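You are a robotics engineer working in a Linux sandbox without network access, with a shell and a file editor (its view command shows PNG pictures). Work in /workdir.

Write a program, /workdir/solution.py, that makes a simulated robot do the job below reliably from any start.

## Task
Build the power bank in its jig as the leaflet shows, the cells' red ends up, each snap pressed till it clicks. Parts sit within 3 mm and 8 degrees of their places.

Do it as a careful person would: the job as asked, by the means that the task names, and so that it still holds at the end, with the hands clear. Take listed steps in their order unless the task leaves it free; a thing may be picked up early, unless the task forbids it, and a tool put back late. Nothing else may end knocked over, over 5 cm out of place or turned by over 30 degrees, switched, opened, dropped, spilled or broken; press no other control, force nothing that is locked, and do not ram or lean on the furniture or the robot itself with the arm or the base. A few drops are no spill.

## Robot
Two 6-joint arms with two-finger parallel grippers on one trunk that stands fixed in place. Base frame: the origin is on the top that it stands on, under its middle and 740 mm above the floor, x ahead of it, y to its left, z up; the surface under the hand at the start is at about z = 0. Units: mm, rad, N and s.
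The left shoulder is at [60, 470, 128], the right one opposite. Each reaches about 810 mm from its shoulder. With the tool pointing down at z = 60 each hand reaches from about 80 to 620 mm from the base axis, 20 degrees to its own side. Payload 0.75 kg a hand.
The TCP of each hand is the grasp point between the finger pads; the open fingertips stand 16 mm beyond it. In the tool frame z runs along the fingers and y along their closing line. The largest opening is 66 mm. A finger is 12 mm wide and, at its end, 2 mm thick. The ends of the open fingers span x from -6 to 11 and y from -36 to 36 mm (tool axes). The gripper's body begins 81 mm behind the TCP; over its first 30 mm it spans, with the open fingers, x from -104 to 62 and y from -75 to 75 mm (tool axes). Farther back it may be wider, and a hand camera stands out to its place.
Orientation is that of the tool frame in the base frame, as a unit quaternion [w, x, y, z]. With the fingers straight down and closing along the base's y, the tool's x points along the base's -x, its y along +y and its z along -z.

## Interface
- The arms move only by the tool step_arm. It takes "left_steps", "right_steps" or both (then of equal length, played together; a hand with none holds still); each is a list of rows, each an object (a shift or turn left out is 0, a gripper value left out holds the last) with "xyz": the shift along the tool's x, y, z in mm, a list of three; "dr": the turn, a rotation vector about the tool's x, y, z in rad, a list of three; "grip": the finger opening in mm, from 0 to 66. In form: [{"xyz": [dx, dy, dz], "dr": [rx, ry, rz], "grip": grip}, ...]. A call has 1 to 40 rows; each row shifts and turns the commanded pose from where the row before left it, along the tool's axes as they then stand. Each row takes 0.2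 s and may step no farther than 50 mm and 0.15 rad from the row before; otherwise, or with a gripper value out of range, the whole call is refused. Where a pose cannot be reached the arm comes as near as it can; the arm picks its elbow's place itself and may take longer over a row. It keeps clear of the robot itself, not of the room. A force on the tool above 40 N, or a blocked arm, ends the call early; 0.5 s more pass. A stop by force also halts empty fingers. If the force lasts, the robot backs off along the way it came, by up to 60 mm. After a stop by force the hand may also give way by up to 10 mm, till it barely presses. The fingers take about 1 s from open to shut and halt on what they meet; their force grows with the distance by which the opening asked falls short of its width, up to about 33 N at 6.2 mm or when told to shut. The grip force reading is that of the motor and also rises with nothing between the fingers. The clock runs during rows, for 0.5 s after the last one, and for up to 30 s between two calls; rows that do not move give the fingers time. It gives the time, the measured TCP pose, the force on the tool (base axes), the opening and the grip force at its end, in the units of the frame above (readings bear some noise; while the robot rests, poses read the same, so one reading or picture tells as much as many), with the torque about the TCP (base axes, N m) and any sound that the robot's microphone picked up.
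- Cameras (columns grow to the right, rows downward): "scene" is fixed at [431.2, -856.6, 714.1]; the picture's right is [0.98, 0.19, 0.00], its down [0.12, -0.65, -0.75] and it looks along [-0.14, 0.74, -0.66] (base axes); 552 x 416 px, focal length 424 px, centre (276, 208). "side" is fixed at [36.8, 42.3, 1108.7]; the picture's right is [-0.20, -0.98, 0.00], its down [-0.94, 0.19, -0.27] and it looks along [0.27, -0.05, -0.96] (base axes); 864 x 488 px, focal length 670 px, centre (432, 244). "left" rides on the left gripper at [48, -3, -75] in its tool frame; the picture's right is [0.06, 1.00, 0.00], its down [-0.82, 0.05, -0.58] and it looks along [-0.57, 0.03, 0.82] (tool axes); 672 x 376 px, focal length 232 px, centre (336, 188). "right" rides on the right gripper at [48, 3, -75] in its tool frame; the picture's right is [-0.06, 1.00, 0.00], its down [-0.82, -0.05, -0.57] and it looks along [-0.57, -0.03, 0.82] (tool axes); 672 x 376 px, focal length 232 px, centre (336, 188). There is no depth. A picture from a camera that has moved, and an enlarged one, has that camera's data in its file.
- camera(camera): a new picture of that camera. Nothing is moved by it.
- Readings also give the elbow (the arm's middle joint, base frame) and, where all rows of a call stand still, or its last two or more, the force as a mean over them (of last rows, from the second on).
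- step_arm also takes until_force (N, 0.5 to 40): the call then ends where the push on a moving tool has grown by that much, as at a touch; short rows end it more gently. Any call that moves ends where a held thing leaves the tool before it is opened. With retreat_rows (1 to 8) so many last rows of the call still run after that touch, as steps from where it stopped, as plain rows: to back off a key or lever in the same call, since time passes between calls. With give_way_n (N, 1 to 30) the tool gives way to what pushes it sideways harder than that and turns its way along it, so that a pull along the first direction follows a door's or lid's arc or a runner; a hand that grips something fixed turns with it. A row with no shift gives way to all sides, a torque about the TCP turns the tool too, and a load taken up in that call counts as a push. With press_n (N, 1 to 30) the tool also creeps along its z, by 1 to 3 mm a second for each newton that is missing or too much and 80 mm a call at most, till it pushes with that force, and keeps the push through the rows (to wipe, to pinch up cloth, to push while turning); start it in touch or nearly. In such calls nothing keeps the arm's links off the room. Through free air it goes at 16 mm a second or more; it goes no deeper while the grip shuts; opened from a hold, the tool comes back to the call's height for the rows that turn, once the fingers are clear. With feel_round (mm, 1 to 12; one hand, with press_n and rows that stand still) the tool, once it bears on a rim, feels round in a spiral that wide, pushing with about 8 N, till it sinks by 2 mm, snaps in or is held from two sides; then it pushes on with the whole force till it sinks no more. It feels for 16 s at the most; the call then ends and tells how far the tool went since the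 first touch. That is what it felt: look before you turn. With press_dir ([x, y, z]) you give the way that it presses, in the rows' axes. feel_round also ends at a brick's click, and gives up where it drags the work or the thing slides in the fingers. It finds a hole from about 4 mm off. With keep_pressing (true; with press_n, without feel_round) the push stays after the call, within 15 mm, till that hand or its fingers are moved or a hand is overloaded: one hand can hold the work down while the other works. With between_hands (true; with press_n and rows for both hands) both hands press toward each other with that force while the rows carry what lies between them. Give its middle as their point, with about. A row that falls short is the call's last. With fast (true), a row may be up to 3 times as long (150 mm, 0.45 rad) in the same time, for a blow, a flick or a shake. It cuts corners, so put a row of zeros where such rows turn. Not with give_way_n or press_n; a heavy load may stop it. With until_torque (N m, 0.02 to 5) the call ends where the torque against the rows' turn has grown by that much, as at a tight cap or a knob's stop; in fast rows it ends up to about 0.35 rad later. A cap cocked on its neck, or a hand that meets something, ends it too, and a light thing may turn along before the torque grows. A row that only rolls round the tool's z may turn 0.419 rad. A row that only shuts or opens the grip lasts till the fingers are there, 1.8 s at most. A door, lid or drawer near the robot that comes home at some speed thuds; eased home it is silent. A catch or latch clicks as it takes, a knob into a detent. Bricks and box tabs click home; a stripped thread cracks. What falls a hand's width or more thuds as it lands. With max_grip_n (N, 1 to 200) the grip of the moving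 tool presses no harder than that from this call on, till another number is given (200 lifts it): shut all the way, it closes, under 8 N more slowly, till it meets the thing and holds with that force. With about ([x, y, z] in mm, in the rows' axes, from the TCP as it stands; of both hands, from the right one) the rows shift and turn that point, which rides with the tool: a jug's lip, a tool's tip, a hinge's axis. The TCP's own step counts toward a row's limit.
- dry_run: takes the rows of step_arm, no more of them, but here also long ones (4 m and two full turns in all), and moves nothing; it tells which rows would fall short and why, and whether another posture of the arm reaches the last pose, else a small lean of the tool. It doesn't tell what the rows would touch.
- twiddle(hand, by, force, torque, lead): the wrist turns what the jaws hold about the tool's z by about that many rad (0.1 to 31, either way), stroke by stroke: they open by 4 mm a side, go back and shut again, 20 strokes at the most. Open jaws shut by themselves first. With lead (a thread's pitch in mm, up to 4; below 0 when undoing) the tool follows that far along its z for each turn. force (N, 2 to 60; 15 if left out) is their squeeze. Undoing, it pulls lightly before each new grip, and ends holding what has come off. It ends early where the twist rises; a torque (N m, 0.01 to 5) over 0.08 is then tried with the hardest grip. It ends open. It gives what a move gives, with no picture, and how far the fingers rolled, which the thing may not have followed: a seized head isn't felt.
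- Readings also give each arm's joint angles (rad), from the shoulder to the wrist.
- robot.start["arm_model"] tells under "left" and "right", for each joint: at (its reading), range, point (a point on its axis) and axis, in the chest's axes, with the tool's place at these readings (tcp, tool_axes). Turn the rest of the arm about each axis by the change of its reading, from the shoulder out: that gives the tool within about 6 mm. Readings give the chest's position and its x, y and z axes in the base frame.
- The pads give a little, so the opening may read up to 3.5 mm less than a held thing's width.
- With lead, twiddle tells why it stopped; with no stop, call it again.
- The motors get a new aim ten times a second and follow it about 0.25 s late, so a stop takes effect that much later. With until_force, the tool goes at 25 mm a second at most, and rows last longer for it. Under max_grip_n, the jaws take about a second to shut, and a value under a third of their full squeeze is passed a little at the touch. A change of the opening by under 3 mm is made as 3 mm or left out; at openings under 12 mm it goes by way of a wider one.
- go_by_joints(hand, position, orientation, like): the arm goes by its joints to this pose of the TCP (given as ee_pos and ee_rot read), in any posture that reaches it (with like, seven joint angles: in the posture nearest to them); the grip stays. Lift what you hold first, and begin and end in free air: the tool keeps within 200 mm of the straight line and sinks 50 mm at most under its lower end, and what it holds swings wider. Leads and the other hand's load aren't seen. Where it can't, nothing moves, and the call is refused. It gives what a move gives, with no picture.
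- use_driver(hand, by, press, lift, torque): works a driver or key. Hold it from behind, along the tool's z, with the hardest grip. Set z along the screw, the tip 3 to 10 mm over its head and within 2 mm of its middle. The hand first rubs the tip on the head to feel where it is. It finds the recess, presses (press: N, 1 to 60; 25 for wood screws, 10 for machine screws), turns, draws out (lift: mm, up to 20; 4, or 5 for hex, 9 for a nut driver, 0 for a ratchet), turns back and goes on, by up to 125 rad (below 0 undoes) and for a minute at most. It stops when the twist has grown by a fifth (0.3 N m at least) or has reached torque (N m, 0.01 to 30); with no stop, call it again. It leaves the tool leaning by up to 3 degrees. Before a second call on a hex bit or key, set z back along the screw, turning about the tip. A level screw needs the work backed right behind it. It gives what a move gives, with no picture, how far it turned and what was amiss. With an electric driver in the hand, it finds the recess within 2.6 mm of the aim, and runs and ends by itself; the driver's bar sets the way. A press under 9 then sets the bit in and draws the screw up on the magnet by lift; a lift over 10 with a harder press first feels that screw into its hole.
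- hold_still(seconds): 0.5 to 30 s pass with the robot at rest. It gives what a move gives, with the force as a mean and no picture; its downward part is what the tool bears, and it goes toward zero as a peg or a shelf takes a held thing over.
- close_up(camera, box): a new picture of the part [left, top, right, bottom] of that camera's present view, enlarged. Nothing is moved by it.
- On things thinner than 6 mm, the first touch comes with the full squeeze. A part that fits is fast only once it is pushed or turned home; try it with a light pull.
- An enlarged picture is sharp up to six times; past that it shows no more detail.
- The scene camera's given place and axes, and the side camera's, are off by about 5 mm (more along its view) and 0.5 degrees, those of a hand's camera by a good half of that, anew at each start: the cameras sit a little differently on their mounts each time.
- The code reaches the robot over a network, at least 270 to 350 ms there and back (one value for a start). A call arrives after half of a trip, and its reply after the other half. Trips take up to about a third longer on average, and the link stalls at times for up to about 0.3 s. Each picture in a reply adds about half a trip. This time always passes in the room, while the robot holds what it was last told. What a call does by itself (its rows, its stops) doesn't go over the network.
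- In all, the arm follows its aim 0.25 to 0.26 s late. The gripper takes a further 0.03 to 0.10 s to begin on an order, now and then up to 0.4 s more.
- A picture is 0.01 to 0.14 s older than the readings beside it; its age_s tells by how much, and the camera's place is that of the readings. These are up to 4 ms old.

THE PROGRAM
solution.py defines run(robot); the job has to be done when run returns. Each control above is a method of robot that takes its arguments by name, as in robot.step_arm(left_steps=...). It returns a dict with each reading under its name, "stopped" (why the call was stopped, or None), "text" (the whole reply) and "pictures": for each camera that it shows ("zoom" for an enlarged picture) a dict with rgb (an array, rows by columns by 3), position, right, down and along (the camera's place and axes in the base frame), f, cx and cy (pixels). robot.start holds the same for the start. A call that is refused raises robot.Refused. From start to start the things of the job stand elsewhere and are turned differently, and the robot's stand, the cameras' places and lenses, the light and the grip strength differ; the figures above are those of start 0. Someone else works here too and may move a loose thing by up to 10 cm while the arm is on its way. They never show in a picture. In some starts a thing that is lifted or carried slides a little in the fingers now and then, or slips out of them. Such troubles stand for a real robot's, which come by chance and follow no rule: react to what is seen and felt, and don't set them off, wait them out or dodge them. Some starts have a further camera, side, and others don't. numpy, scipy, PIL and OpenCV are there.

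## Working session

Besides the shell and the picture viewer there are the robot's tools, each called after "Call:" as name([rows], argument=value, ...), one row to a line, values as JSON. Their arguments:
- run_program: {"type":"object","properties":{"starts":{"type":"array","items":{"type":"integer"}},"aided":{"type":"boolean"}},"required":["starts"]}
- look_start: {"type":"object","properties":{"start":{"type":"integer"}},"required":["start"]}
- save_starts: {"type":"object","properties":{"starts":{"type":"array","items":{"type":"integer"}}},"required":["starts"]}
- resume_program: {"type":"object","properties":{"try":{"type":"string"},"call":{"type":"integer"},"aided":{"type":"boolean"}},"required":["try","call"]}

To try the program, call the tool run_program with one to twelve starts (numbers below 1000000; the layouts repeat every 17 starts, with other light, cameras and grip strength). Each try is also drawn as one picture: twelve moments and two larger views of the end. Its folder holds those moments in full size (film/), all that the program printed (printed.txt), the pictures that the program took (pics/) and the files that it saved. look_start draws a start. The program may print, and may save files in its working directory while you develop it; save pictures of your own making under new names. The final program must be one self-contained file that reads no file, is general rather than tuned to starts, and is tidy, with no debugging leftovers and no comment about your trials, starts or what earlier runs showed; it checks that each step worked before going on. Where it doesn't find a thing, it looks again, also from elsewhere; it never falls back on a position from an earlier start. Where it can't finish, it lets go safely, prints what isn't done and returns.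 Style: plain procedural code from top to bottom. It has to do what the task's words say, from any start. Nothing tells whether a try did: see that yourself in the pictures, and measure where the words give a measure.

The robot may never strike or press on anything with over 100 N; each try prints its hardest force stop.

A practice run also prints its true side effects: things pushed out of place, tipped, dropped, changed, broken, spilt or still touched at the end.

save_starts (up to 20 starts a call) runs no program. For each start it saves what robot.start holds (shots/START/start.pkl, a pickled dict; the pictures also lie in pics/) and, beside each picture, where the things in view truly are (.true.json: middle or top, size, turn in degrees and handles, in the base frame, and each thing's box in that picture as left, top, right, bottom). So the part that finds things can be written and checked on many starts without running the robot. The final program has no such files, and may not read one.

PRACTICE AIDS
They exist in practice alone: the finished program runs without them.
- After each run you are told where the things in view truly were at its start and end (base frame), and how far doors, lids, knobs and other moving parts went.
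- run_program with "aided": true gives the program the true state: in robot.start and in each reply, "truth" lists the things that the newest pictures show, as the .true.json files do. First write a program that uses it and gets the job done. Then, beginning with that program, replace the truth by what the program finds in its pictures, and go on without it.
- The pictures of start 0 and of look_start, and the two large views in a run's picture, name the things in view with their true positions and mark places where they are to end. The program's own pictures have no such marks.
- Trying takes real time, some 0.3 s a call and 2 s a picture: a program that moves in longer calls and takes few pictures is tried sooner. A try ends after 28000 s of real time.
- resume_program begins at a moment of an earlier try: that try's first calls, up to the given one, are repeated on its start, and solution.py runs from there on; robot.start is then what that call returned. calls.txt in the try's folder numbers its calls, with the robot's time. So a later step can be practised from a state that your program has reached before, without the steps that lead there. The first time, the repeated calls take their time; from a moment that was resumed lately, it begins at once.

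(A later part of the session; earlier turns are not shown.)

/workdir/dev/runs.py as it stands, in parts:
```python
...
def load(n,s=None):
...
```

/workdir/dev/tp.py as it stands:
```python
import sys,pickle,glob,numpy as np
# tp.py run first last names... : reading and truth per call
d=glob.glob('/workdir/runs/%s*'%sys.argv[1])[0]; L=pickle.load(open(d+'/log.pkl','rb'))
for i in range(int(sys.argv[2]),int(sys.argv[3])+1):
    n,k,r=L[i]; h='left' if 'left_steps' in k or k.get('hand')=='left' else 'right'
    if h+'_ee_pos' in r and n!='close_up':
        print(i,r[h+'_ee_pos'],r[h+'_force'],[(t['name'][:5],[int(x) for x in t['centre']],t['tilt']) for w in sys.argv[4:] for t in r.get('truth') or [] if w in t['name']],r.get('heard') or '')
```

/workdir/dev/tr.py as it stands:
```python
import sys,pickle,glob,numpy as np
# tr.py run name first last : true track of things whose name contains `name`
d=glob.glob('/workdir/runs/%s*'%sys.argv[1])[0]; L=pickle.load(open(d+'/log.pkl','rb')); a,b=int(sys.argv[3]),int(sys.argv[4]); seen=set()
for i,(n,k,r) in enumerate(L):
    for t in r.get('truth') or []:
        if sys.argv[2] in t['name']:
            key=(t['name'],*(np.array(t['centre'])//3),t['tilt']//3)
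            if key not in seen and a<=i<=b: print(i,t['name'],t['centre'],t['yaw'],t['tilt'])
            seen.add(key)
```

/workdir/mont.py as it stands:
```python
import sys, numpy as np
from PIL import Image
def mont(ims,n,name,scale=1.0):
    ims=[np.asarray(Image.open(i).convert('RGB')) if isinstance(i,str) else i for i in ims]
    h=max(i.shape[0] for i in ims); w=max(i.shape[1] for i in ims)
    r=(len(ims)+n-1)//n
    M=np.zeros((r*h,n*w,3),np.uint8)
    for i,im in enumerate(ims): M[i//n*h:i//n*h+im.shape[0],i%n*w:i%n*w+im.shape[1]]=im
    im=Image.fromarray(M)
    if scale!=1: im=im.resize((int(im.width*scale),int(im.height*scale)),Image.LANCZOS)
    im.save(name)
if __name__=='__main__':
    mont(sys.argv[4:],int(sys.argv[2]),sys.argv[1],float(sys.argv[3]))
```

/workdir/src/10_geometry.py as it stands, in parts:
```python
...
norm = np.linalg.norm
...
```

```bash
cd /workdir && for s in 62 72 66; do echo == $s; sed -n '/plan sleeve/,/plan top/p' runs/026_start$s/notes.txt | cut -c1-130 | grep  "plan\|set down\|SETB\|closer\|press \|sight\|held" | head -14;  done; python3 dev/tp.py 026_start62 618 629 sleeve;  python3 dev/tp.py 026_start72 532 542 sleeve
```

```text
== 62
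626 plan sleeve right 42.79 [ 140. -120.    0.] [34, 56] 0 92
629 sight sleeve 0.04 0.07 [-11.  -11.1  -0.    0.1   0.4   4.2] #153
629 SETBACK the sleeve is not where it was
641 closer sleeve 0.85 [ 464.9 -370.2   28. ] 90 #155
641 plan sleeve right 43.87 [ 140. -120.    0.] [45, 45] 0 98
644 sight sleeve 0.60 0.74 [-1.4  2.5 -2.2 -0.2 -0.2  0.1] #156
647 sight sleeve 0.66 0.78 [-0.3 -1.   0.5 -0.2  0.1 -0. ] #157
654 held sleeve 0.78 162.63 [ 0.7 -0.3 -2.1 -0.5  0.3 -0.2] 20.20 #158
654 plan sleeve right 34.64 [ 140. -120.    0.] [46] 0 99
657 held sleeve 0.64 141.76 [-4.2 -1.4  8.1  0.9 -5.7  0.4] 21.84 #159
659 held sleeve 0.66 143.03 [-0.1  0.   0.   0.  -0.1  0. ] 0 #160
662   press 2 [ 0.1 -0.  -0.1] [1.8, 1.6, 12.0] None None
663 set down [-0.5 -0.6 -1.3] [-1.4, -4.7, 3.7]
665 plan sleeve right 16.55 seat [11, 11] 0 100
== 72
514 plan sleeve right 43.06 [160.   0.   0.] [35, 56] 0 62
518 sight sleeve 0.70 0.83 [-3.8  0.1  3.3 -0.5  2.  -0.1] #135
521 sight sleeve 0.78 0.88 [-0.7 -0.5  0.5 -0.2  0.2 -0. ] #136
527 held sleeve 0.77 134.81 [-0.1  0.8  0.2 -0.7  0.   0.4] 19.85 #137
527 plan sleeve right 35.92 [160.   0.   0.] [56] 0 62
530 held sleeve 0.88 141.91 [ 0.8  0.3 -0.4  0.1  0.4  0.1] 20.84 #138
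532 held sleeve 0.88 140.93 [ 0.2  0.2 -0.4  0.3  0.   0.2] 20.09 #139
535   press 2 [-0.5 -0.5 -0.6] [-3.4, -1.6, 9.5] None None
536 set down [-1.2 -0.4 -1.2] [0.6, 0.1, 4.6]
538 plan sleeve left 16.41 seat [11, 11] 0 63
542 sight sleeve 0.09 0.23 [-2.2  3.2 -0.1 -0.   0.  -0.3] #140
542 SETBACK the sleeve is not where it was
554 closer sleeve 0.68 [211.3  26.   41.4] 1 #142
554 plan sleeve left 17.40 seat [23, 23] 0 67
== 66
526 plan sleeve right 64.85 [ 419.  -363.6   28.5] [34, 34] 0 64
530 sight sleeve 0.87 0.99 [-2.5  1.8 -0.7 -0.9  0.4 -0.4] #141
532 sight sleeve 0.85 0.97 [-0.3 -0.   0.4 -0.  -0.   0.1] #142
536 held sleeve 0.94 153.31 [-0.   0.5 -0.5  0.   0.   0.3] 21.99 #143
536 plan sleeve right 57.77 [ 419.  -363.6   28.5] [34] 0 65
538 held sleeve 0.96 156.59 [-0.1 -0.   0.1  0.1 -0.1  0.1] 22.25 #144
540 held sleeve 0.94 153.97 [ 0.  0. -0. -0. -0.  0.] 22.24 #145
543   press 2 [-0.1 -0.  -0.2] [-1.4, -0.8, 10.7] None None
544 set down [-0.3 -0.4 -1.6] [-4.1, -1.5, 6.9]
546 plan sleeve right 41.73 [160.   0.   0.] [45, 45] 0 65
549 sight sleeve 0.62 0.76 [ 0.6  2.7 -1.7  0.4 -0.5 -0.5] #146
552 sight sleeve 0.67 0.82 [-0.4 -0.2 -0.3 -0.2 -0.2  0.2] #147
557 held sleeve 0.83 144.12 [ 0.8 -0.2 -0.4  0.1  0.1 -0.6] 19.96 #148
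557 plan sleeve right 34.45 [160.   0.   0.] [46] 0 66
618 [325.9, -59.1, 116.6] [0.6, 1.1, 3.0] [('blue ', [509, -312, 28], 90)] 
619 [325.4, -58.6, 113.2] [-0.1, -0.3, 6.6] [('blue ', [509, -312, 28], 90)] 
620 [324.9, -58.8, 112.1] [0.7, 2.6, 9.8] [('blue ', [509, -312, 28], 90)] snap
621 [325.1, -58.6, 112.1] [-0.2, -1.6, 5.2] [('blue ', [509, -312, 28], 90)] 
622 [324.4, -59.6, 147.3] [-0.3, 0.8, -3.7] [('blue ', [509, -312, 28], 90)] 
623 [324.6, -59.7, 149.0] [0.8, 1.6, -3.8] [('blue ', [509, -312, 28], 90)] 
626 [257.5, 470.8, 246.4] [-0.8, -0.3, -1.0] [('blue ', [509, -312, 28], 90)] 
627 [539.7, -404.0, 71.9] [1.3, -0.6, 3.1] [('blue ', [465, -368, 28], 90)] 
628 [539.4, -404.5, 70.1] [-1.0, 0.8, 2.6] [('blue ', [465, -368, 28], 90)] 
533 [152.4, -48.0, 96.2] [0.6, -1.0, 1.4] [('blue ', [155, 4, 46], 1)] 
534 [151.8, -48.3, 92.8] [0.0, -2.2, 3.8] [('blue ', [155, 3, 43], 1)] 
535 [151.3, -48.3, 92.5] [-3.4, -1.6, 9.5] [('blue ', [154, 3, 42], 1)] 
536 [151.3, -48.3, 92.6] [0.6, 0.1, 4.6] [('blue ', [154, 3, 42], 0)] 
537 [151.8, -48.9, 91.8] [-0.6, -1.0, 1.6] [('blue ', [154, 3, 42], 0)] 
538 [191.2, -49.9, 113.8] [-6.5, -7.8, -0.7] [('blue ', [154, 3, 42], 0)] 
539 [260.6, -470.6, 248.2] [4.2, 0.8, 4.1] [('blue ', [154, 3, 42], 0)] 
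540 [156.1, 17.8, 148.6] [-1.9, 7.1, -1.8] [('blue ', [207, 27, 42], 0)] 
541 [156.1, 17.5, 148.8] [-1.4, 5.7, -1.2] [('blue ', [207, 27, 42], 0)] 
```

```bash
cd /workdir && for s in 74 76; do echo == $s; sed -n '/checkpoint step 15/,/plan red/p' runs/026_start$s/notes.txt | cut -c1-130 | grep  -v "base\|flips\|checkp" | head -18;  done;  echo == 73; sed -n '/checkpoint step 15/,/plan red/p' runs/026_start73/notes.txt | cut -c1-130 | grep  -v "base\|flips\|checkp" | head -42; python3 dev/tr.py 026_start73 "top cap" 740 900
```

```text
== 74
583 plan top cap right 17.82 seat [11, 11] 0 68
586 sight top cap 0.84 0.96 [-0.2  0.1  1.5  0.2 -0.3 -0. ] #151
588 sight top cap 0.76 0.94 [ 0.3 -0.4  0.2  0.2 -0.1 -0. ] #152
592 gripped 55.70 57 [ 0.1 -0.5  1. ] 32.30
594 held top cap 0.88 303.28 [ 0.1 -0.   0.4  0.  -0.   0. ] 7.47 #153
594 plan top cap right 16.48 seat [11] 0 68
596 held top cap 0.86 287.05 [ 1.3 -0.   6.2  0.3 -0.2  0. ] 7.05 #154
596 SETBACK the top cap has slid to the fingertips
597 plan top cap right 32.00 [ 440. -460.    0.] [11] 0 69
599 held top cap 0.94 317.38 [ 0.2  0.  -0.2 -0.1 -0.1  0. ] 0.38 #155
601 held top cap 0.94 318.17 [ 0.  -0.  -0.1 -0.   0.   0. ] 0.57 #156
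604   press 2 [-0.1 -0.   0. ] [1.8, 0.4, 6.0] None None
605 set down [-1.8 -0.8 -0.1] [2.5, 1.4, 3.3]
607 plan top cap right 17.72 seat [11, 11] 0 69
610 sight top cap 0.80 0.96 [ 0.2 -0.1 -0.3  0.2 -0.1  0.1] #157
613 sight top cap 0.81 0.94 [-0.3  0.1 -0.3  0.   0.   0. ] #158
616 gripped 55.70 57 [-0.7 -0.2 -0.5] 32.40
618 held top cap 0.90 309.34 [ 0.1 -0.  -0.1  0.1  0.1 -0. ] 8.98 #159
== 76
593 SETBACK no way to move the top cap
599 candidate top cap 0.84 [ 385.6 -487.8    2.9] 1 #145
603 closer top cap 0.81 [ 384.2 -488.3    5.6] 0 #146
603 plan top cap right 18.23 seat [0, 0] 0 66
606 sight top cap 0.85 0.97 [ 0.4  0.5  1.5  0.3 -0.6 -0.1] #147
608 sight top cap 0.87 0.98 [ 0.   0.   0.  -0.4  0.2  0.1] #148
611 gripped 55.40 57 [-0.2  0.4  0.3] 32.60
613 held top cap 0.96 301.24 [-0.3 -0.1  0.2  0.  -0.2 -0.1] 7.95 #149
613 plan top cap right 16.56 seat [1] 0 66
615 held top cap 0.96 302.82 [-0.1 -0.   0.2  0.  -0.   0. ] 7.76 #150
624 held top cap 0.91 287.05 [ 0.1  0.1 -0.2 -0.2 -0.1 -0.1] 7.57 #152
632 over [-0.2  0.1  6. ] [-1.3, -3.8, -2.3]
633 sunk [ 0.4  0.2 -3.8] [-1.3, -2.6, 1.1] None
634 down [0.4 0.  1.3] [4.5, 10.2, 1.9]
635   press 3 [-0.2 -0.6 -0.2] [-3.3, -6.6, 1.5] None None
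636   press 7 [-0.2 -0.7 -0.4] [-1.2, -2.5, 8.5] None None
637   press 11 [ 0.  -0.6 -0.5] [-0.4, -1.4, 15.0] None None
638   press 15 [ 0.  -0.4 -0.7] [2.6, 5.1, 22.4] None None
== 73
708 plan top cap right 19.36 seat [0, 0] 0 106
711 sight top cap 0.93 0.99 [-1.7  1.3  2.1  0.4  0.3 -0. ] #170
713 sight top cap 0.91 0.97 [ 0.1  0.2  0.4  0.  -0.   0. ] #171
716 gripped 55.60 57 [0.8 0.3 0.7] 32.50
718 held top cap 0.97 272.59 [ 0.5 -0.   0.8  0.1 -0.  -0. ] 7.78 #172
718 plan top cap right 17.76 seat [0] 0 106
720 held top cap 0.97 271.46 [-0. -0.  0.  0.  0. -0.] 6.93 #173
729 held top cap 0.96 270.55 [0. 0. 0. 0. 0. 0.] 6.92 #175
732 over [-0.   0.6  3.9] [0.6, 1.3, 0.2]
733 sunk [ 0.3  0.6 -0.7] [-1.6, -2.3, 4.8] None
734 sunk more [ 0.4  0.6 -0.7] [-2.1, -2.9, 4.2] None
737 held top cap 0.96 270.34 [ 0.   0.  -0.  -0.   0.3  0. ] 6.91 #177
743 over [-0.  -0.5  3.7] [-2.3, -2.8, -1.4]
744 sunk [ 0.7  0.1 -1. ] [-5.7, -10.4, 2.1] None
745 sunk more [ 0.9  0.1 -1.4] [-3.2, -6.9, 5.2] None
748 held top cap 0.97 270.49 [ 0.1  0.  -0.  -0.1  0.7  0. ] 6.95 #179
754 over [-0.3 -0.   7. ] [-2.3, -3.2, -1.4]
755 sunk [-0.2  0.8 -3.3] [-5.0, -7.2, 4.6] None
756 down [1.  2.4 2.3] [4.3, 8.1, 0.8]
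757   press 3 [-0.1  0.4 -0.5] [-7.2, -11.4, 2.4] None None
758   press 7 [-0.   0.5 -0.7] [-0.2, 2.7, 16.4] None None
759   press 11 [-0.1  0.3 -0.7] [-4.5, -5.1, 11.9] None None
760   press 15 [-0.5  0.2 -1. ] [1.1, 3.7, 22.5] None None
761 pressed [0.5 2.6 1.7] 0
765 seated 0.68 [-1.1  0.3  0.7  0.7  5.8 -0.1] #182
768 sight top cap 0.93 0.99 [ 0.2  4.8  2.2 -1.9  0.3  0.2] #183
772 touch [-0.4 -1.   0.1] [-2.3, -3.3, 6.0]
773   press 3 [0.3 0.1 0. ] [-2.0, -2.0, 8.9] None None
774   press 7 [ 0.3  0.  -0.1] [-2.4, 0.4, 13.5] None None
775   press 11 [ 0.2 -0.2 -0.2] [-0.1, 4.3, 18.2] None None
776   press 15 [ 0.  -0.7 -0.3] [0.8, 6.7, 24.2] None None
777   press 19 [-0.6 -1.5 -0.4] [0.0, 6.0, 23.6] None None
778   press 23 [-0.2 -2.  -0.6] [-0.2, 8.4, 32.5] None None
779   press 27 [ 0.  -2.1 -0.6] [-4.4, 1.7, 35.5] None None
780   press 32 [ 1.4 -2.   0.4] [1.6, 1.1, -0.2] None stopped in row 2 (ri
786 seated 0.99 [-3.4  0.1  2.3  0.1  3.5  0.1] #185
789 sight top cap 0.92 0.99 [-0.3  0.4  1.   0.2 -0.   0. ] #186
793 touch [-0.   1.5  0. ] [-5.0, -8.2, 0.1]
794   press 3 [ 0.1 -0.  -0.2] [-3.4, -2.8, 7.3] None None
795   press 7 [ 0.3 -0.1 -0.4] [-1.9, -0.5, 15.7] None None
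796   press 11 [ 0.2 -0.5 -0.5] [0.5, 4.5, 20.5] None None
797   press 15 [ 0.2 -0.6 -0.6] [1.5, 7.1, 25.7] None None
740 top cap [315.0, -47.0, 115.0] -89.0 1
745 top cap [316.0, -48.0, 107.0] -90.0 1
746 top cap [316.0, -47.0, 120.0] -89.0 1
755 top cap [315.0, -47.0, 105.0] -90.0 3
756 top cap [316.0, -45.0, 105.0] -90.0 4
800 top cap [316.0, -49.0, 105.0] -90.0 4
801 top cap [316.0, -51.0, 103.0] -90.0 0
826 top cap [315.0, -51.0, 126.0] -90.0 0
828 top cap [314.0, -51.0, 133.0] -90.0 1
830 top cap [360.0, -49.0, 133.0] -90.0 0
832 top cap [270.0, -49.0, 139.0] -90.0 0
833 top cap [269.0, -49.0, 139.0] -90.0 0
834 top cap [313.0, -49.0, 137.0] -90.0 0
837 top cap [316.0, -49.0, 112.0] -90.0 0
840 top cap [315.0, -49.0, 110.0] -90.0 0
850 top cap [318.0, -50.0, 113.0] -90.0 1
852 top cap [315.0, -49.0, 107.0] -90.0 1
854 top cap [315.0, -49.0, 119.0] -90.0 1
```

```bash
cd /workdir && awk '$1>=718 && $1<=905' runs/026_start73/notes.txt | grep "base\|sunk\|down\|SETB\|seated" | cut -c1-150; python3 mont.py view/a.png 3 0.8 runs/026_start73/v/17{4,5,6}.jpg runs/026_start73/v/18{0,1,2}.jpg
```

```text
726 base 0.87 103.44 [ 0.   2.1  1.  -0.1  0.1  0.6] [-0.1  0.5 -0.3 -0.  -0.  -0. ] #174
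730 base 0.87 103.97 [ 0.1 -0.6  0.4 -0.1  0.1  0.3] [-0.2  0.5 -0.3  0.  -0.  -0.3] #176
733 sunk [ 0.3  0.6 -0.7] [-1.6, -2.3, 4.8] None
734 sunk more [ 0.4  0.6 -0.7] [-2.1, -2.9, 4.2] None
738 base 0.87 103.97 [-0.1 -0.6  0.4 -0.1  0.2  0.3] [-0.3  0.5 -0.4  0.  -0.  -0.3] #178
744 sunk [ 0.7  0.1 -1. ] [-5.7, -10.4, 2.1] None
745 sunk more [ 0.9  0.1 -1.4] [-3.2, -6.9, 5.2] None
749 base 0.87 103.44 [ 0.1 -0.4  0.4 -0.   0.1  0.2] [-0.3  0.5 -0.4  0.  -0.  -0.2] #180
755 sunk [-0.2  0.8 -3.3] [-5.0, -7.2, 4.6] None
756 down [1.  2.4 2.3] [4.3, 8.1, 0.8]
764 base 0.00 0.00 [0. 0. 0. 0. 0. 0.] [0. 0. 0. 0. 0. 0.] #181
765 seated 0.68 [-1.1  0.3  0.7  0.7  5.8 -0.1] #182
785 base 0.00 0.00 [-0.3 -0.2  0.1 -0.   0.  -0.1] [0. 0. 0. 0. 0. 0.] #184
786 seated 0.99 [-3.4  0.1  2.3  0.1  3.5  0.1] #185
806 base 0.00 0.00 [-0.2 -0.3 -0.  -0.   0.  -0.1] [0. 0. 0. 0. 0. 0.] #187
807 seated 0.99 [ 0.5  0.5  0.5  0.1 -0.2  0.1] #188
807 SETBACK the top cap does not go home
835 base 0.98 97.14 [ 0.4  0.7  0.7 -0.1  0.2  0.2] [-0.2  0.  -0.4  0.1 -0.  -0.2] #195
839 base 0.99 97.66 [ 0.  -0.   0.3 -0.1  0.1  0.1] [-0.2  0.  -0.3  0.1 -0.  -0.1] #197
843 sunk [ 0.4  0.7 -0.3] [-3.1, -4.9, 5.2] None
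844 sunk more [ 0.7  1.1 -0.7] [1.0, 0.6, 8.1] None
848 base 0.94 94.45 [ 0.2 -0.5  0.5 -0.3  0.   0.4] [-0.2 -0.  -0.5  0.2 -0.  -0.4] #199
852 sunk [-0.6  0.7 -0.5] [-2.1, -2.4, 5.5] None
853 sunk more [-0.4  0.9 -0.6] [-2.1, -3.2, 4.7] None
857 base 0.98 98.66 [ 0.2 -0.2  0.4  0.1  0.   0.3] [-0.1  0.  -0.4  0.  -0.  -0.3] #201
860 sunk [ 0.1  0.1 -4.9] [-5.8, -6.7, 3.0] None
861 down [0.2 0.2 0.9] [5.4, 9.5, 0.2]
868 base 0.54 13.55 [-0.4  0.   0.1  0.  -0.   0. ] [-0.4 -0.3  0.1 -0.  -0.  -0.4] #202
869 seated 0.97 [ 0.1  0.  -1.3  0.4  0.1  0.9] #203
884 base 0.89 107.42 [-0.3 -0.1 -0.4  0.2  0.2  0.1] [-0.  -0.   0.1  0.  -0.   0.5] #208
888 base 0.83 181.35 [-0.  -0.  -0.  -0.   0.  -0.3] [-0.   0.1 -0.   0.   0.   0.4] #210
892 sunk [ 0.1  0.1 -1.4] [-3.6, -7.6, 2.6] None
892 down [0.1 0.1 0.6] [-3.6, -7.6, 2.6]
895 base 0.93 158.97 [ 0.3 -0.1  0.1 -0.  -0.  -0.4] [ 0.   0.  -0.2  0.   0.   0.2] #211
896 seated 0.97 [ 0.4 -0.5  3.2  1.9  1.7  0. ] #212
```

View /workdir/view/a.png

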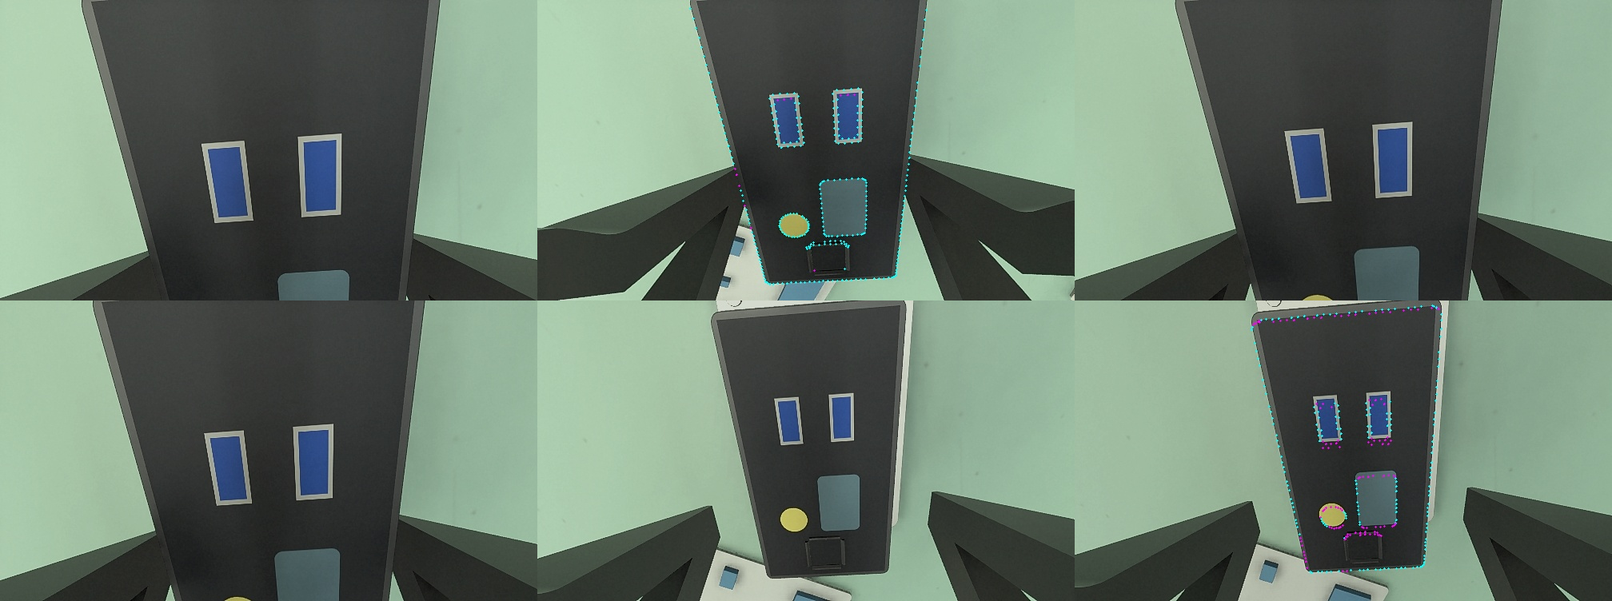

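```bash
cd /workdir && cat > dev/aim.py <<'EOF'
import sys,pickle,glob,re,numpy as np,collections
from scipy.spatial.transform import Rotation as R
np.set_printoptions(precision=1,suppress=True,linewidth=200)
N={'lower':('lower',None,(0,0)),'upper':('upper','lower',(0,0)),'contact':('contact','upper',(0,0)),'charging':('charging','contact',(0,0)),'torch':('torch','charging',(19,-12)),'charge':('charge d','charging',(13,7)),'sleeve':('blue','lower',(0,0)),'top':('top cap','blue',(0,0))}
E=collections.defaultdict(list); tries=collections.defaultdict(list)
for d in sorted(sum([glob.glob('/workdir/runs/%s_*'%b) for b in sys.argv[1:]],[])):
    L=pickle.load(open(d+'/log.pkl','rb')); T=[];cur={}
    for _,_,r in L:
        cur={**cur,**{t['name']:t for t in r.get('truth') or []}}; T.append(cur)
    part=None;n=0
    for l in open(d+'/notes.txt'):
        w=l.split()
        if len(w)>2 and w[1]=='plan': part=w[2]; hand='left' if ' left ' in l else 'right'
        if len(w)>2 and w[1]=='over':
            n+=1
            if part in N and N[part][1]:
                i=int(w[0]); a,b=[[t for k,t in T[i].items() if k.startswith(x)][0] for x in N[part][:2]]
                ox,oy=N[part][2]; e=np.array(a['centre'][:2])-b['centre'][:2]-np.array([oy,-ox]); miss=np.array([float(x) for x in re.findall(r'-?\d+\.\d*',l)[:2]])
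                r=[r for _,_,r in L[:i+1] if hand+'_ee_rot' in r][-1]; q=r[hand+'_ee_rot']; M=R.from_quat(q[1:]+q[:1]).as_matrix(); x=M[:2,0]/np.linalg.norm(M[:2,0])
                if n==1: E[part].append([(e-miss)@x,(e-miss)@[-x[1],x[0]]])
        if len(w)>2 and w[1] in('down','SETBACK') and n: tries[part].append(n); n=0
    del L
for p,t in tries.items():
    e=np.array(E[p]); print(p,np.bincount(t)[1:],*(('mean',e.mean(0),'sd',e.std(0),'x:',np.sort(e[:,0])[[0,1,-2,-1]]) if len(e) else ()))
EOF
python3 dev/aim.py 025 026
```

```text
lower [22  3]
cell [191   1]
upper [25] mean [-0.1 -0. ] sd [0.5 0.5] x: [-1.5 -0.9  0.6  0.9]
contact [24] mean [-0.1 -0.1] sd [0.6 0.6] x: [-1.6 -1.1  0.8  0.8]
charging [21  3] mean [ 0.1 -0. ] sd [0.6 0.3] x: [-1.1 -0.9  0.9  1.3]
torch [17  8] mean [1.1 0.1] sd [0.7 0.6] x: [-0.2  0.1  2.2  2.3]
charge [19  4] mean [-0.1 -0.1] sd [0.5 0.4] x: [-1.3 -0.8  0.7  0.9]
sleeve [ 0 18  3  1  1 11] mean [ 0.4 -0.4] sd [1.6 1.2] x: [-5.  -1.1  2.4  6.4]
top [16  5  2] mean [0.1 0.1] sd [1.1 0.6] x: [-2.4 -1.1  2.3  2.4]
red [21  2]
```

```bash
cd /workdir && cat > dev/seat.py <<'EOF'
import sys,glob,re,numpy as np,collections
np.set_printoptions(precision=2,suppress=True,linewidth=200)
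S=collections.defaultdict(list); H=collections.defaultdict(list)
num=lambda l:[float(x) for x in re.findall(r'-?\d+\.\d*',l[l.index('['):l.index(']')])]
for d in sorted(sum([glob.glob('/workdir/runs/%s_*'%b) for b in sys.argv[1:]],[])):
    part=last=None; h=np.zeros(3)
    for l in open(d+'/notes.txt'):
        w=l.split()
        if len(w)>2 and w[1]=='plan': part=w[2]
        if len(w)>2 and w[1]=='gripped': h=np.zeros(3)
        if len(w)>2 and w[1]=='held': h=h+num(l)[:3]
        if len(w)>2 and w[1]=='down': H[part].append(h)
        if len(w)>2 and w[1]=='seated': last=num(l)
        if ('checkpoint' in l or 'ALL DONE' in l) and last: S[part].append(last); last=None
for p,v in S.items(): print('%-9s'%p,len(v),'seated',np.median(v,0)[:3],'sd',np.std(v,0)[:3],' held shift',np.median(H[p],0))
EOF
python3 dev/seat.py 025 026; cat src/30_vision.py | sed -n '/^def fit/,/^def coarse/p'
```

```text
lower     24 seated [-0.4  0.3  0.2] sd [0.59 0.45 0.19]  held shift [0.  0.  0.3]
cell      192 seated [0.1 0.1 0.2] sd [0.58 0.56 0.56]  held shift [0.2 0.  0.2]
upper     24 seated [ 0.1  -0.05 -0.55] sd [0.43 0.3  0.41]  held shift [0.05 0.   0.25]
contact   24 seated [-0.2  -0.15 -0.15] sd [0.62 0.43 0.46]  held shift [0.  0.  0.6]
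charging  24 seated [ 0.2  -0.1   0.15] sd [0.11 0.1  0.29]  held shift [0.1 0.  0.2]
torch     23 seated [-0.1  0.1 -0.7] sd [0.42 0.38 1.41]  held shift [-0.3 -0.1  0.4]
charge    23 seated [ 0.2 -0.2  0.1] sd [0.16 0.15 0.3 ]  held shift [ 0.   0.  -0.3]
sleeve    22 seated [-0.3 -0.4 -1.7] sd [0.84 0.65 0.42]  held shift [ 0.4 -0.2 -0.1]
top       22 seated [ 0.5 -0.3 -0.4] sd [0.84 0.67 0.4 ]  held shift [-0.1  0.   0.2]
red       22 seated [ 0.7 -0.2  1.7] sd [0.38 0.17 1.08]  held shift [ 0.2 -0.1 -0.6]
def fit(views, item, others, prior, reach=3.0, mean=None):
    """Refines the pose of a thing; gives the pose, the share of its edges that agree, and the covariance.

    prior holds standard deviations (or a covariance) about mean; reach is how far off the edges may be, in mm.
    """
    pose, views = item.pose, [cutout(view, item, 2 * reach, reach / 7) for view in views]
    mean = pose if mean is None else mean
    stiffness = np.diag(1 / prior ** 2) if prior.ndim == 1 else np.linalg.inv(prior)
    normal, agree, total = stiffness, 0.0, 0.0
    for stage, share in enumerate((1, 0.8, 0.55, 0.35, 0.2, 0, 0)):
        if stage in (0, 3, 5):
            expected = [expected_edges(view, thing(item.shape, pose), others) for view in views]
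        found = []
        for view, edges in zip(views, expected):
            if edges is not None:
                size = pixel_size(view, item)
                span = max(share * reach / size, 0.6 / size, 2.5)
                offset, clear = match_edges(view, edges, pose, span)
                found.append((edge_jacobian(view, edges, pose), offset, clear, edges.weight, np.full(len(clear), span)))
        if not found:
            return Record(pose=item.pose, quality=0.0, support=0.0, expected=0.0, covariance=np.linalg.inv(stiffness))
        jacobian, offset, clear, weight, span = (np.concatenate(column) for column in zip(*found))
        change, away = np.zeros(6), difference(pose, mean)
        for width in (0.6, 0.4, 0.3, 0.25):
            miss = (offset - jacobian @ change) / (width * span)
            trust = weight * clear * (clear > 0.12) / (1 + miss ** 2) ** 2 / (0.35 * span) ** 2
            normal = jacobian.T @ (jacobian * trust[:, None]) + stiffness
            change = np.linalg.solve(normal, jacobian.T @ (trust * offset) - stiffness @ away)
        pose = nudge(pose, change)
        agree = weight @ ((clear > 0.2) & (abs(offset - jacobian @ change) < 0.6 * span))
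        total = weight.sum()
    return Record(pose=pose, quality=agree / (total + 1), support=agree, expected=total, covariance=np.linalg.inv(normal))
```

```bash
cd /workdir && cat > dev/aim2.py <<'EOF'
import sys,pickle,glob,re,numpy as np
from scipy.spatial.transform import Rotation as R
np.set_printoptions(precision=1,suppress=True,linewidth=200)
key,A,B=sys.argv[1:4]
for d in sorted(sum([glob.glob('/workdir/runs/%s_*'%b) for b in sys.argv[4:]],[])):
    L=pickle.load(open(d+'/log.pkl','rb')); T=[];cur={}
    for _,_,r in L:
        cur={**cur,**{t['name']:t for t in r.get('truth') or []}}; T.append(cur)
    rel=lambda i:np.subtract(*[[t['centre'] for k,t in T[i].items() if k.startswith(x)][0] for x in (A,B)])
    part=None;n=0;hs=np.zeros(3)
    for l in open(d+'/notes.txt'):
        w=l.split()
        if len(w)>2 and w[1]=='plan': part=w[2]; hand='left' if ' left ' in l else 'right'
        if len(w)>2 and w[1]=='over' and part==key and not n:
            n=1; i=int(w[0]); miss=np.array([float(x) for x in re.findall(r'-?\d+\.\d*',l)[:3]])
            r=[r for _,_,r in L[:i+1] if hand+'_ee_rot' in r][-1]; q=r[hand+'_ee_rot']; M=R.from_quat(q[1:]+q[:1]).as_matrix()
            e=rel(i)-miss-rel(-1); print(d[-2:],e,'tool',e@M,'x dir',M[:,0],'final',rel(-1))
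    del L
EOF
python3 dev/aim2.py torch torch charging 025 026
```

```text
51 [ 0.1 -1.3  4.3] tool [ 1.1 -0.6 -4.3] x dir [-0.6 -0.8  0. ] final [-12. -19.   0.]
52 [-1.  -1.5  4.7] tool [ 1.7  0.1 -4.7] x dir [-0.5 -0.9 -0. ] final [-12. -19.   0.]
53 [-0.5 -1.4  3.9] tool [ 0.3 -0.5 -4.1] x dir [-0.7 -0.7 -0.3] final [-12. -19.   1.]
54 [-0.8 -0.6  4. ] tool [ 0.8  0.8 -4. ] x dir [-0.3 -1.  -0. ] final [-12. -19.   0.]
55 [-3.7 -1.7  8.1] tool [-0.1  2.5 -8.7] x dir [-0.5 -0.8 -0.4] final [-10. -19.  -5.]
56 [-0.5 -0.4  4.5] tool [ 0.4  0.2 -4.5] x dir [-0.4 -0.9 -0.1] final [-12. -19.   0.]
57 [-1.8 -0.6  6. ] tool [ 1.4  1.4 -6. ] x dir [-0.5 -0.9  0. ] final [-11. -20.   0.]
58 [-0.4 -1.3  4.6] tool [ 1.2  0.  -4.6] x dir [-0.2 -1.  -0. ] final [-11. -19.   0.]
59 [ 1.1  2.  11.6] tool [ 7.8 -0.9 -8.9] x dir [0.6 0.6 0.5] final [-12. -19.   0.]
60 [ 0.  -1.6  3.9] tool [ 0.4 -0.8 -4.1] x dir [-0.5 -0.8 -0.2] final [-12. -19.   0.]
61 [ 0.1 -0.7  3.3] tool [ 0.4 -0.4 -3.3] x dir [-0.5 -0.9 -0.1] final [-12. -19.   0.]
63 [ 1.  -0.9  3.6] tool [ 0.5 -1.4 -3.5] x dir [-0.4 -0.9  0. ] final [-12. -19.   0.]
62 [-0.5 -1.3  3.3] tool [ 1.3 -0.1 -3.3] x dir [-0.4 -0.9 -0. ] final [-12. -19.   0.]
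64 [-1.3 -1.8  5.4] tool [ 2.1  0.  -5.4] x dir [-0.4 -0.9 -0. ] final [-12. -19.   0.]
65 [ 0.  -1.   7.5] tool [ 2.7 -0.9 -7. ] x dir [-0.9 -0.4  0.3] final [-12. -19.   0.]
66 [-1.  -1.8  3.4] tool [ 0.5  0.4 -3.9] x dir [-0.3 -0.9 -0.4] final [-12. -19.   0.]
70 [-1.3 -0.7  4.3] tool [ 0.2  0.8 -4.5] x dir [-0.5 -0.8 -0.2] final [-12. -19.   0.]
72 [-0.1 -0.6  1.7] tool [-0.2 -0.  -1.8] x dir [-0.2 -0.9 -0.4] final [-12. -19.   0.]
73 [-0.2  0.5  4.6] tool [-0.6  0.3 -4.6] x dir [-0.5 -0.9 -0. ] final [-12. -20.   0.]
74 [ 0.1 -1.1  3.9] tool [ 0.9 -0.5 -3.9] x dir [-0.5 -0.9  0. ] final [-12. -19.   0.]
75 [ 0.  -0.9  4.5] tool [ 0.8 -0.4 -4.5] x dir [-0.2 -1.  -0. ] final [-13. -18.   0.]
76 [-0.3  0.4  3.5] tool [-0.3  0.5 -3.5] x dir [-0.5 -0.9 -0. ] final [-12. -19.   0.]
77 [-0.1 -1.1  2.7] tool [ 0.4 -0.4 -2.9] x dir [-0.5 -0.8 -0.2] final [-12. -19.   0.]
78 [-1.  -1.8  5.3] tool [ 1.9  0.1 -5.4] x dir [-0.5 -0.9 -0. ] final [-12. -18.   0.]
```

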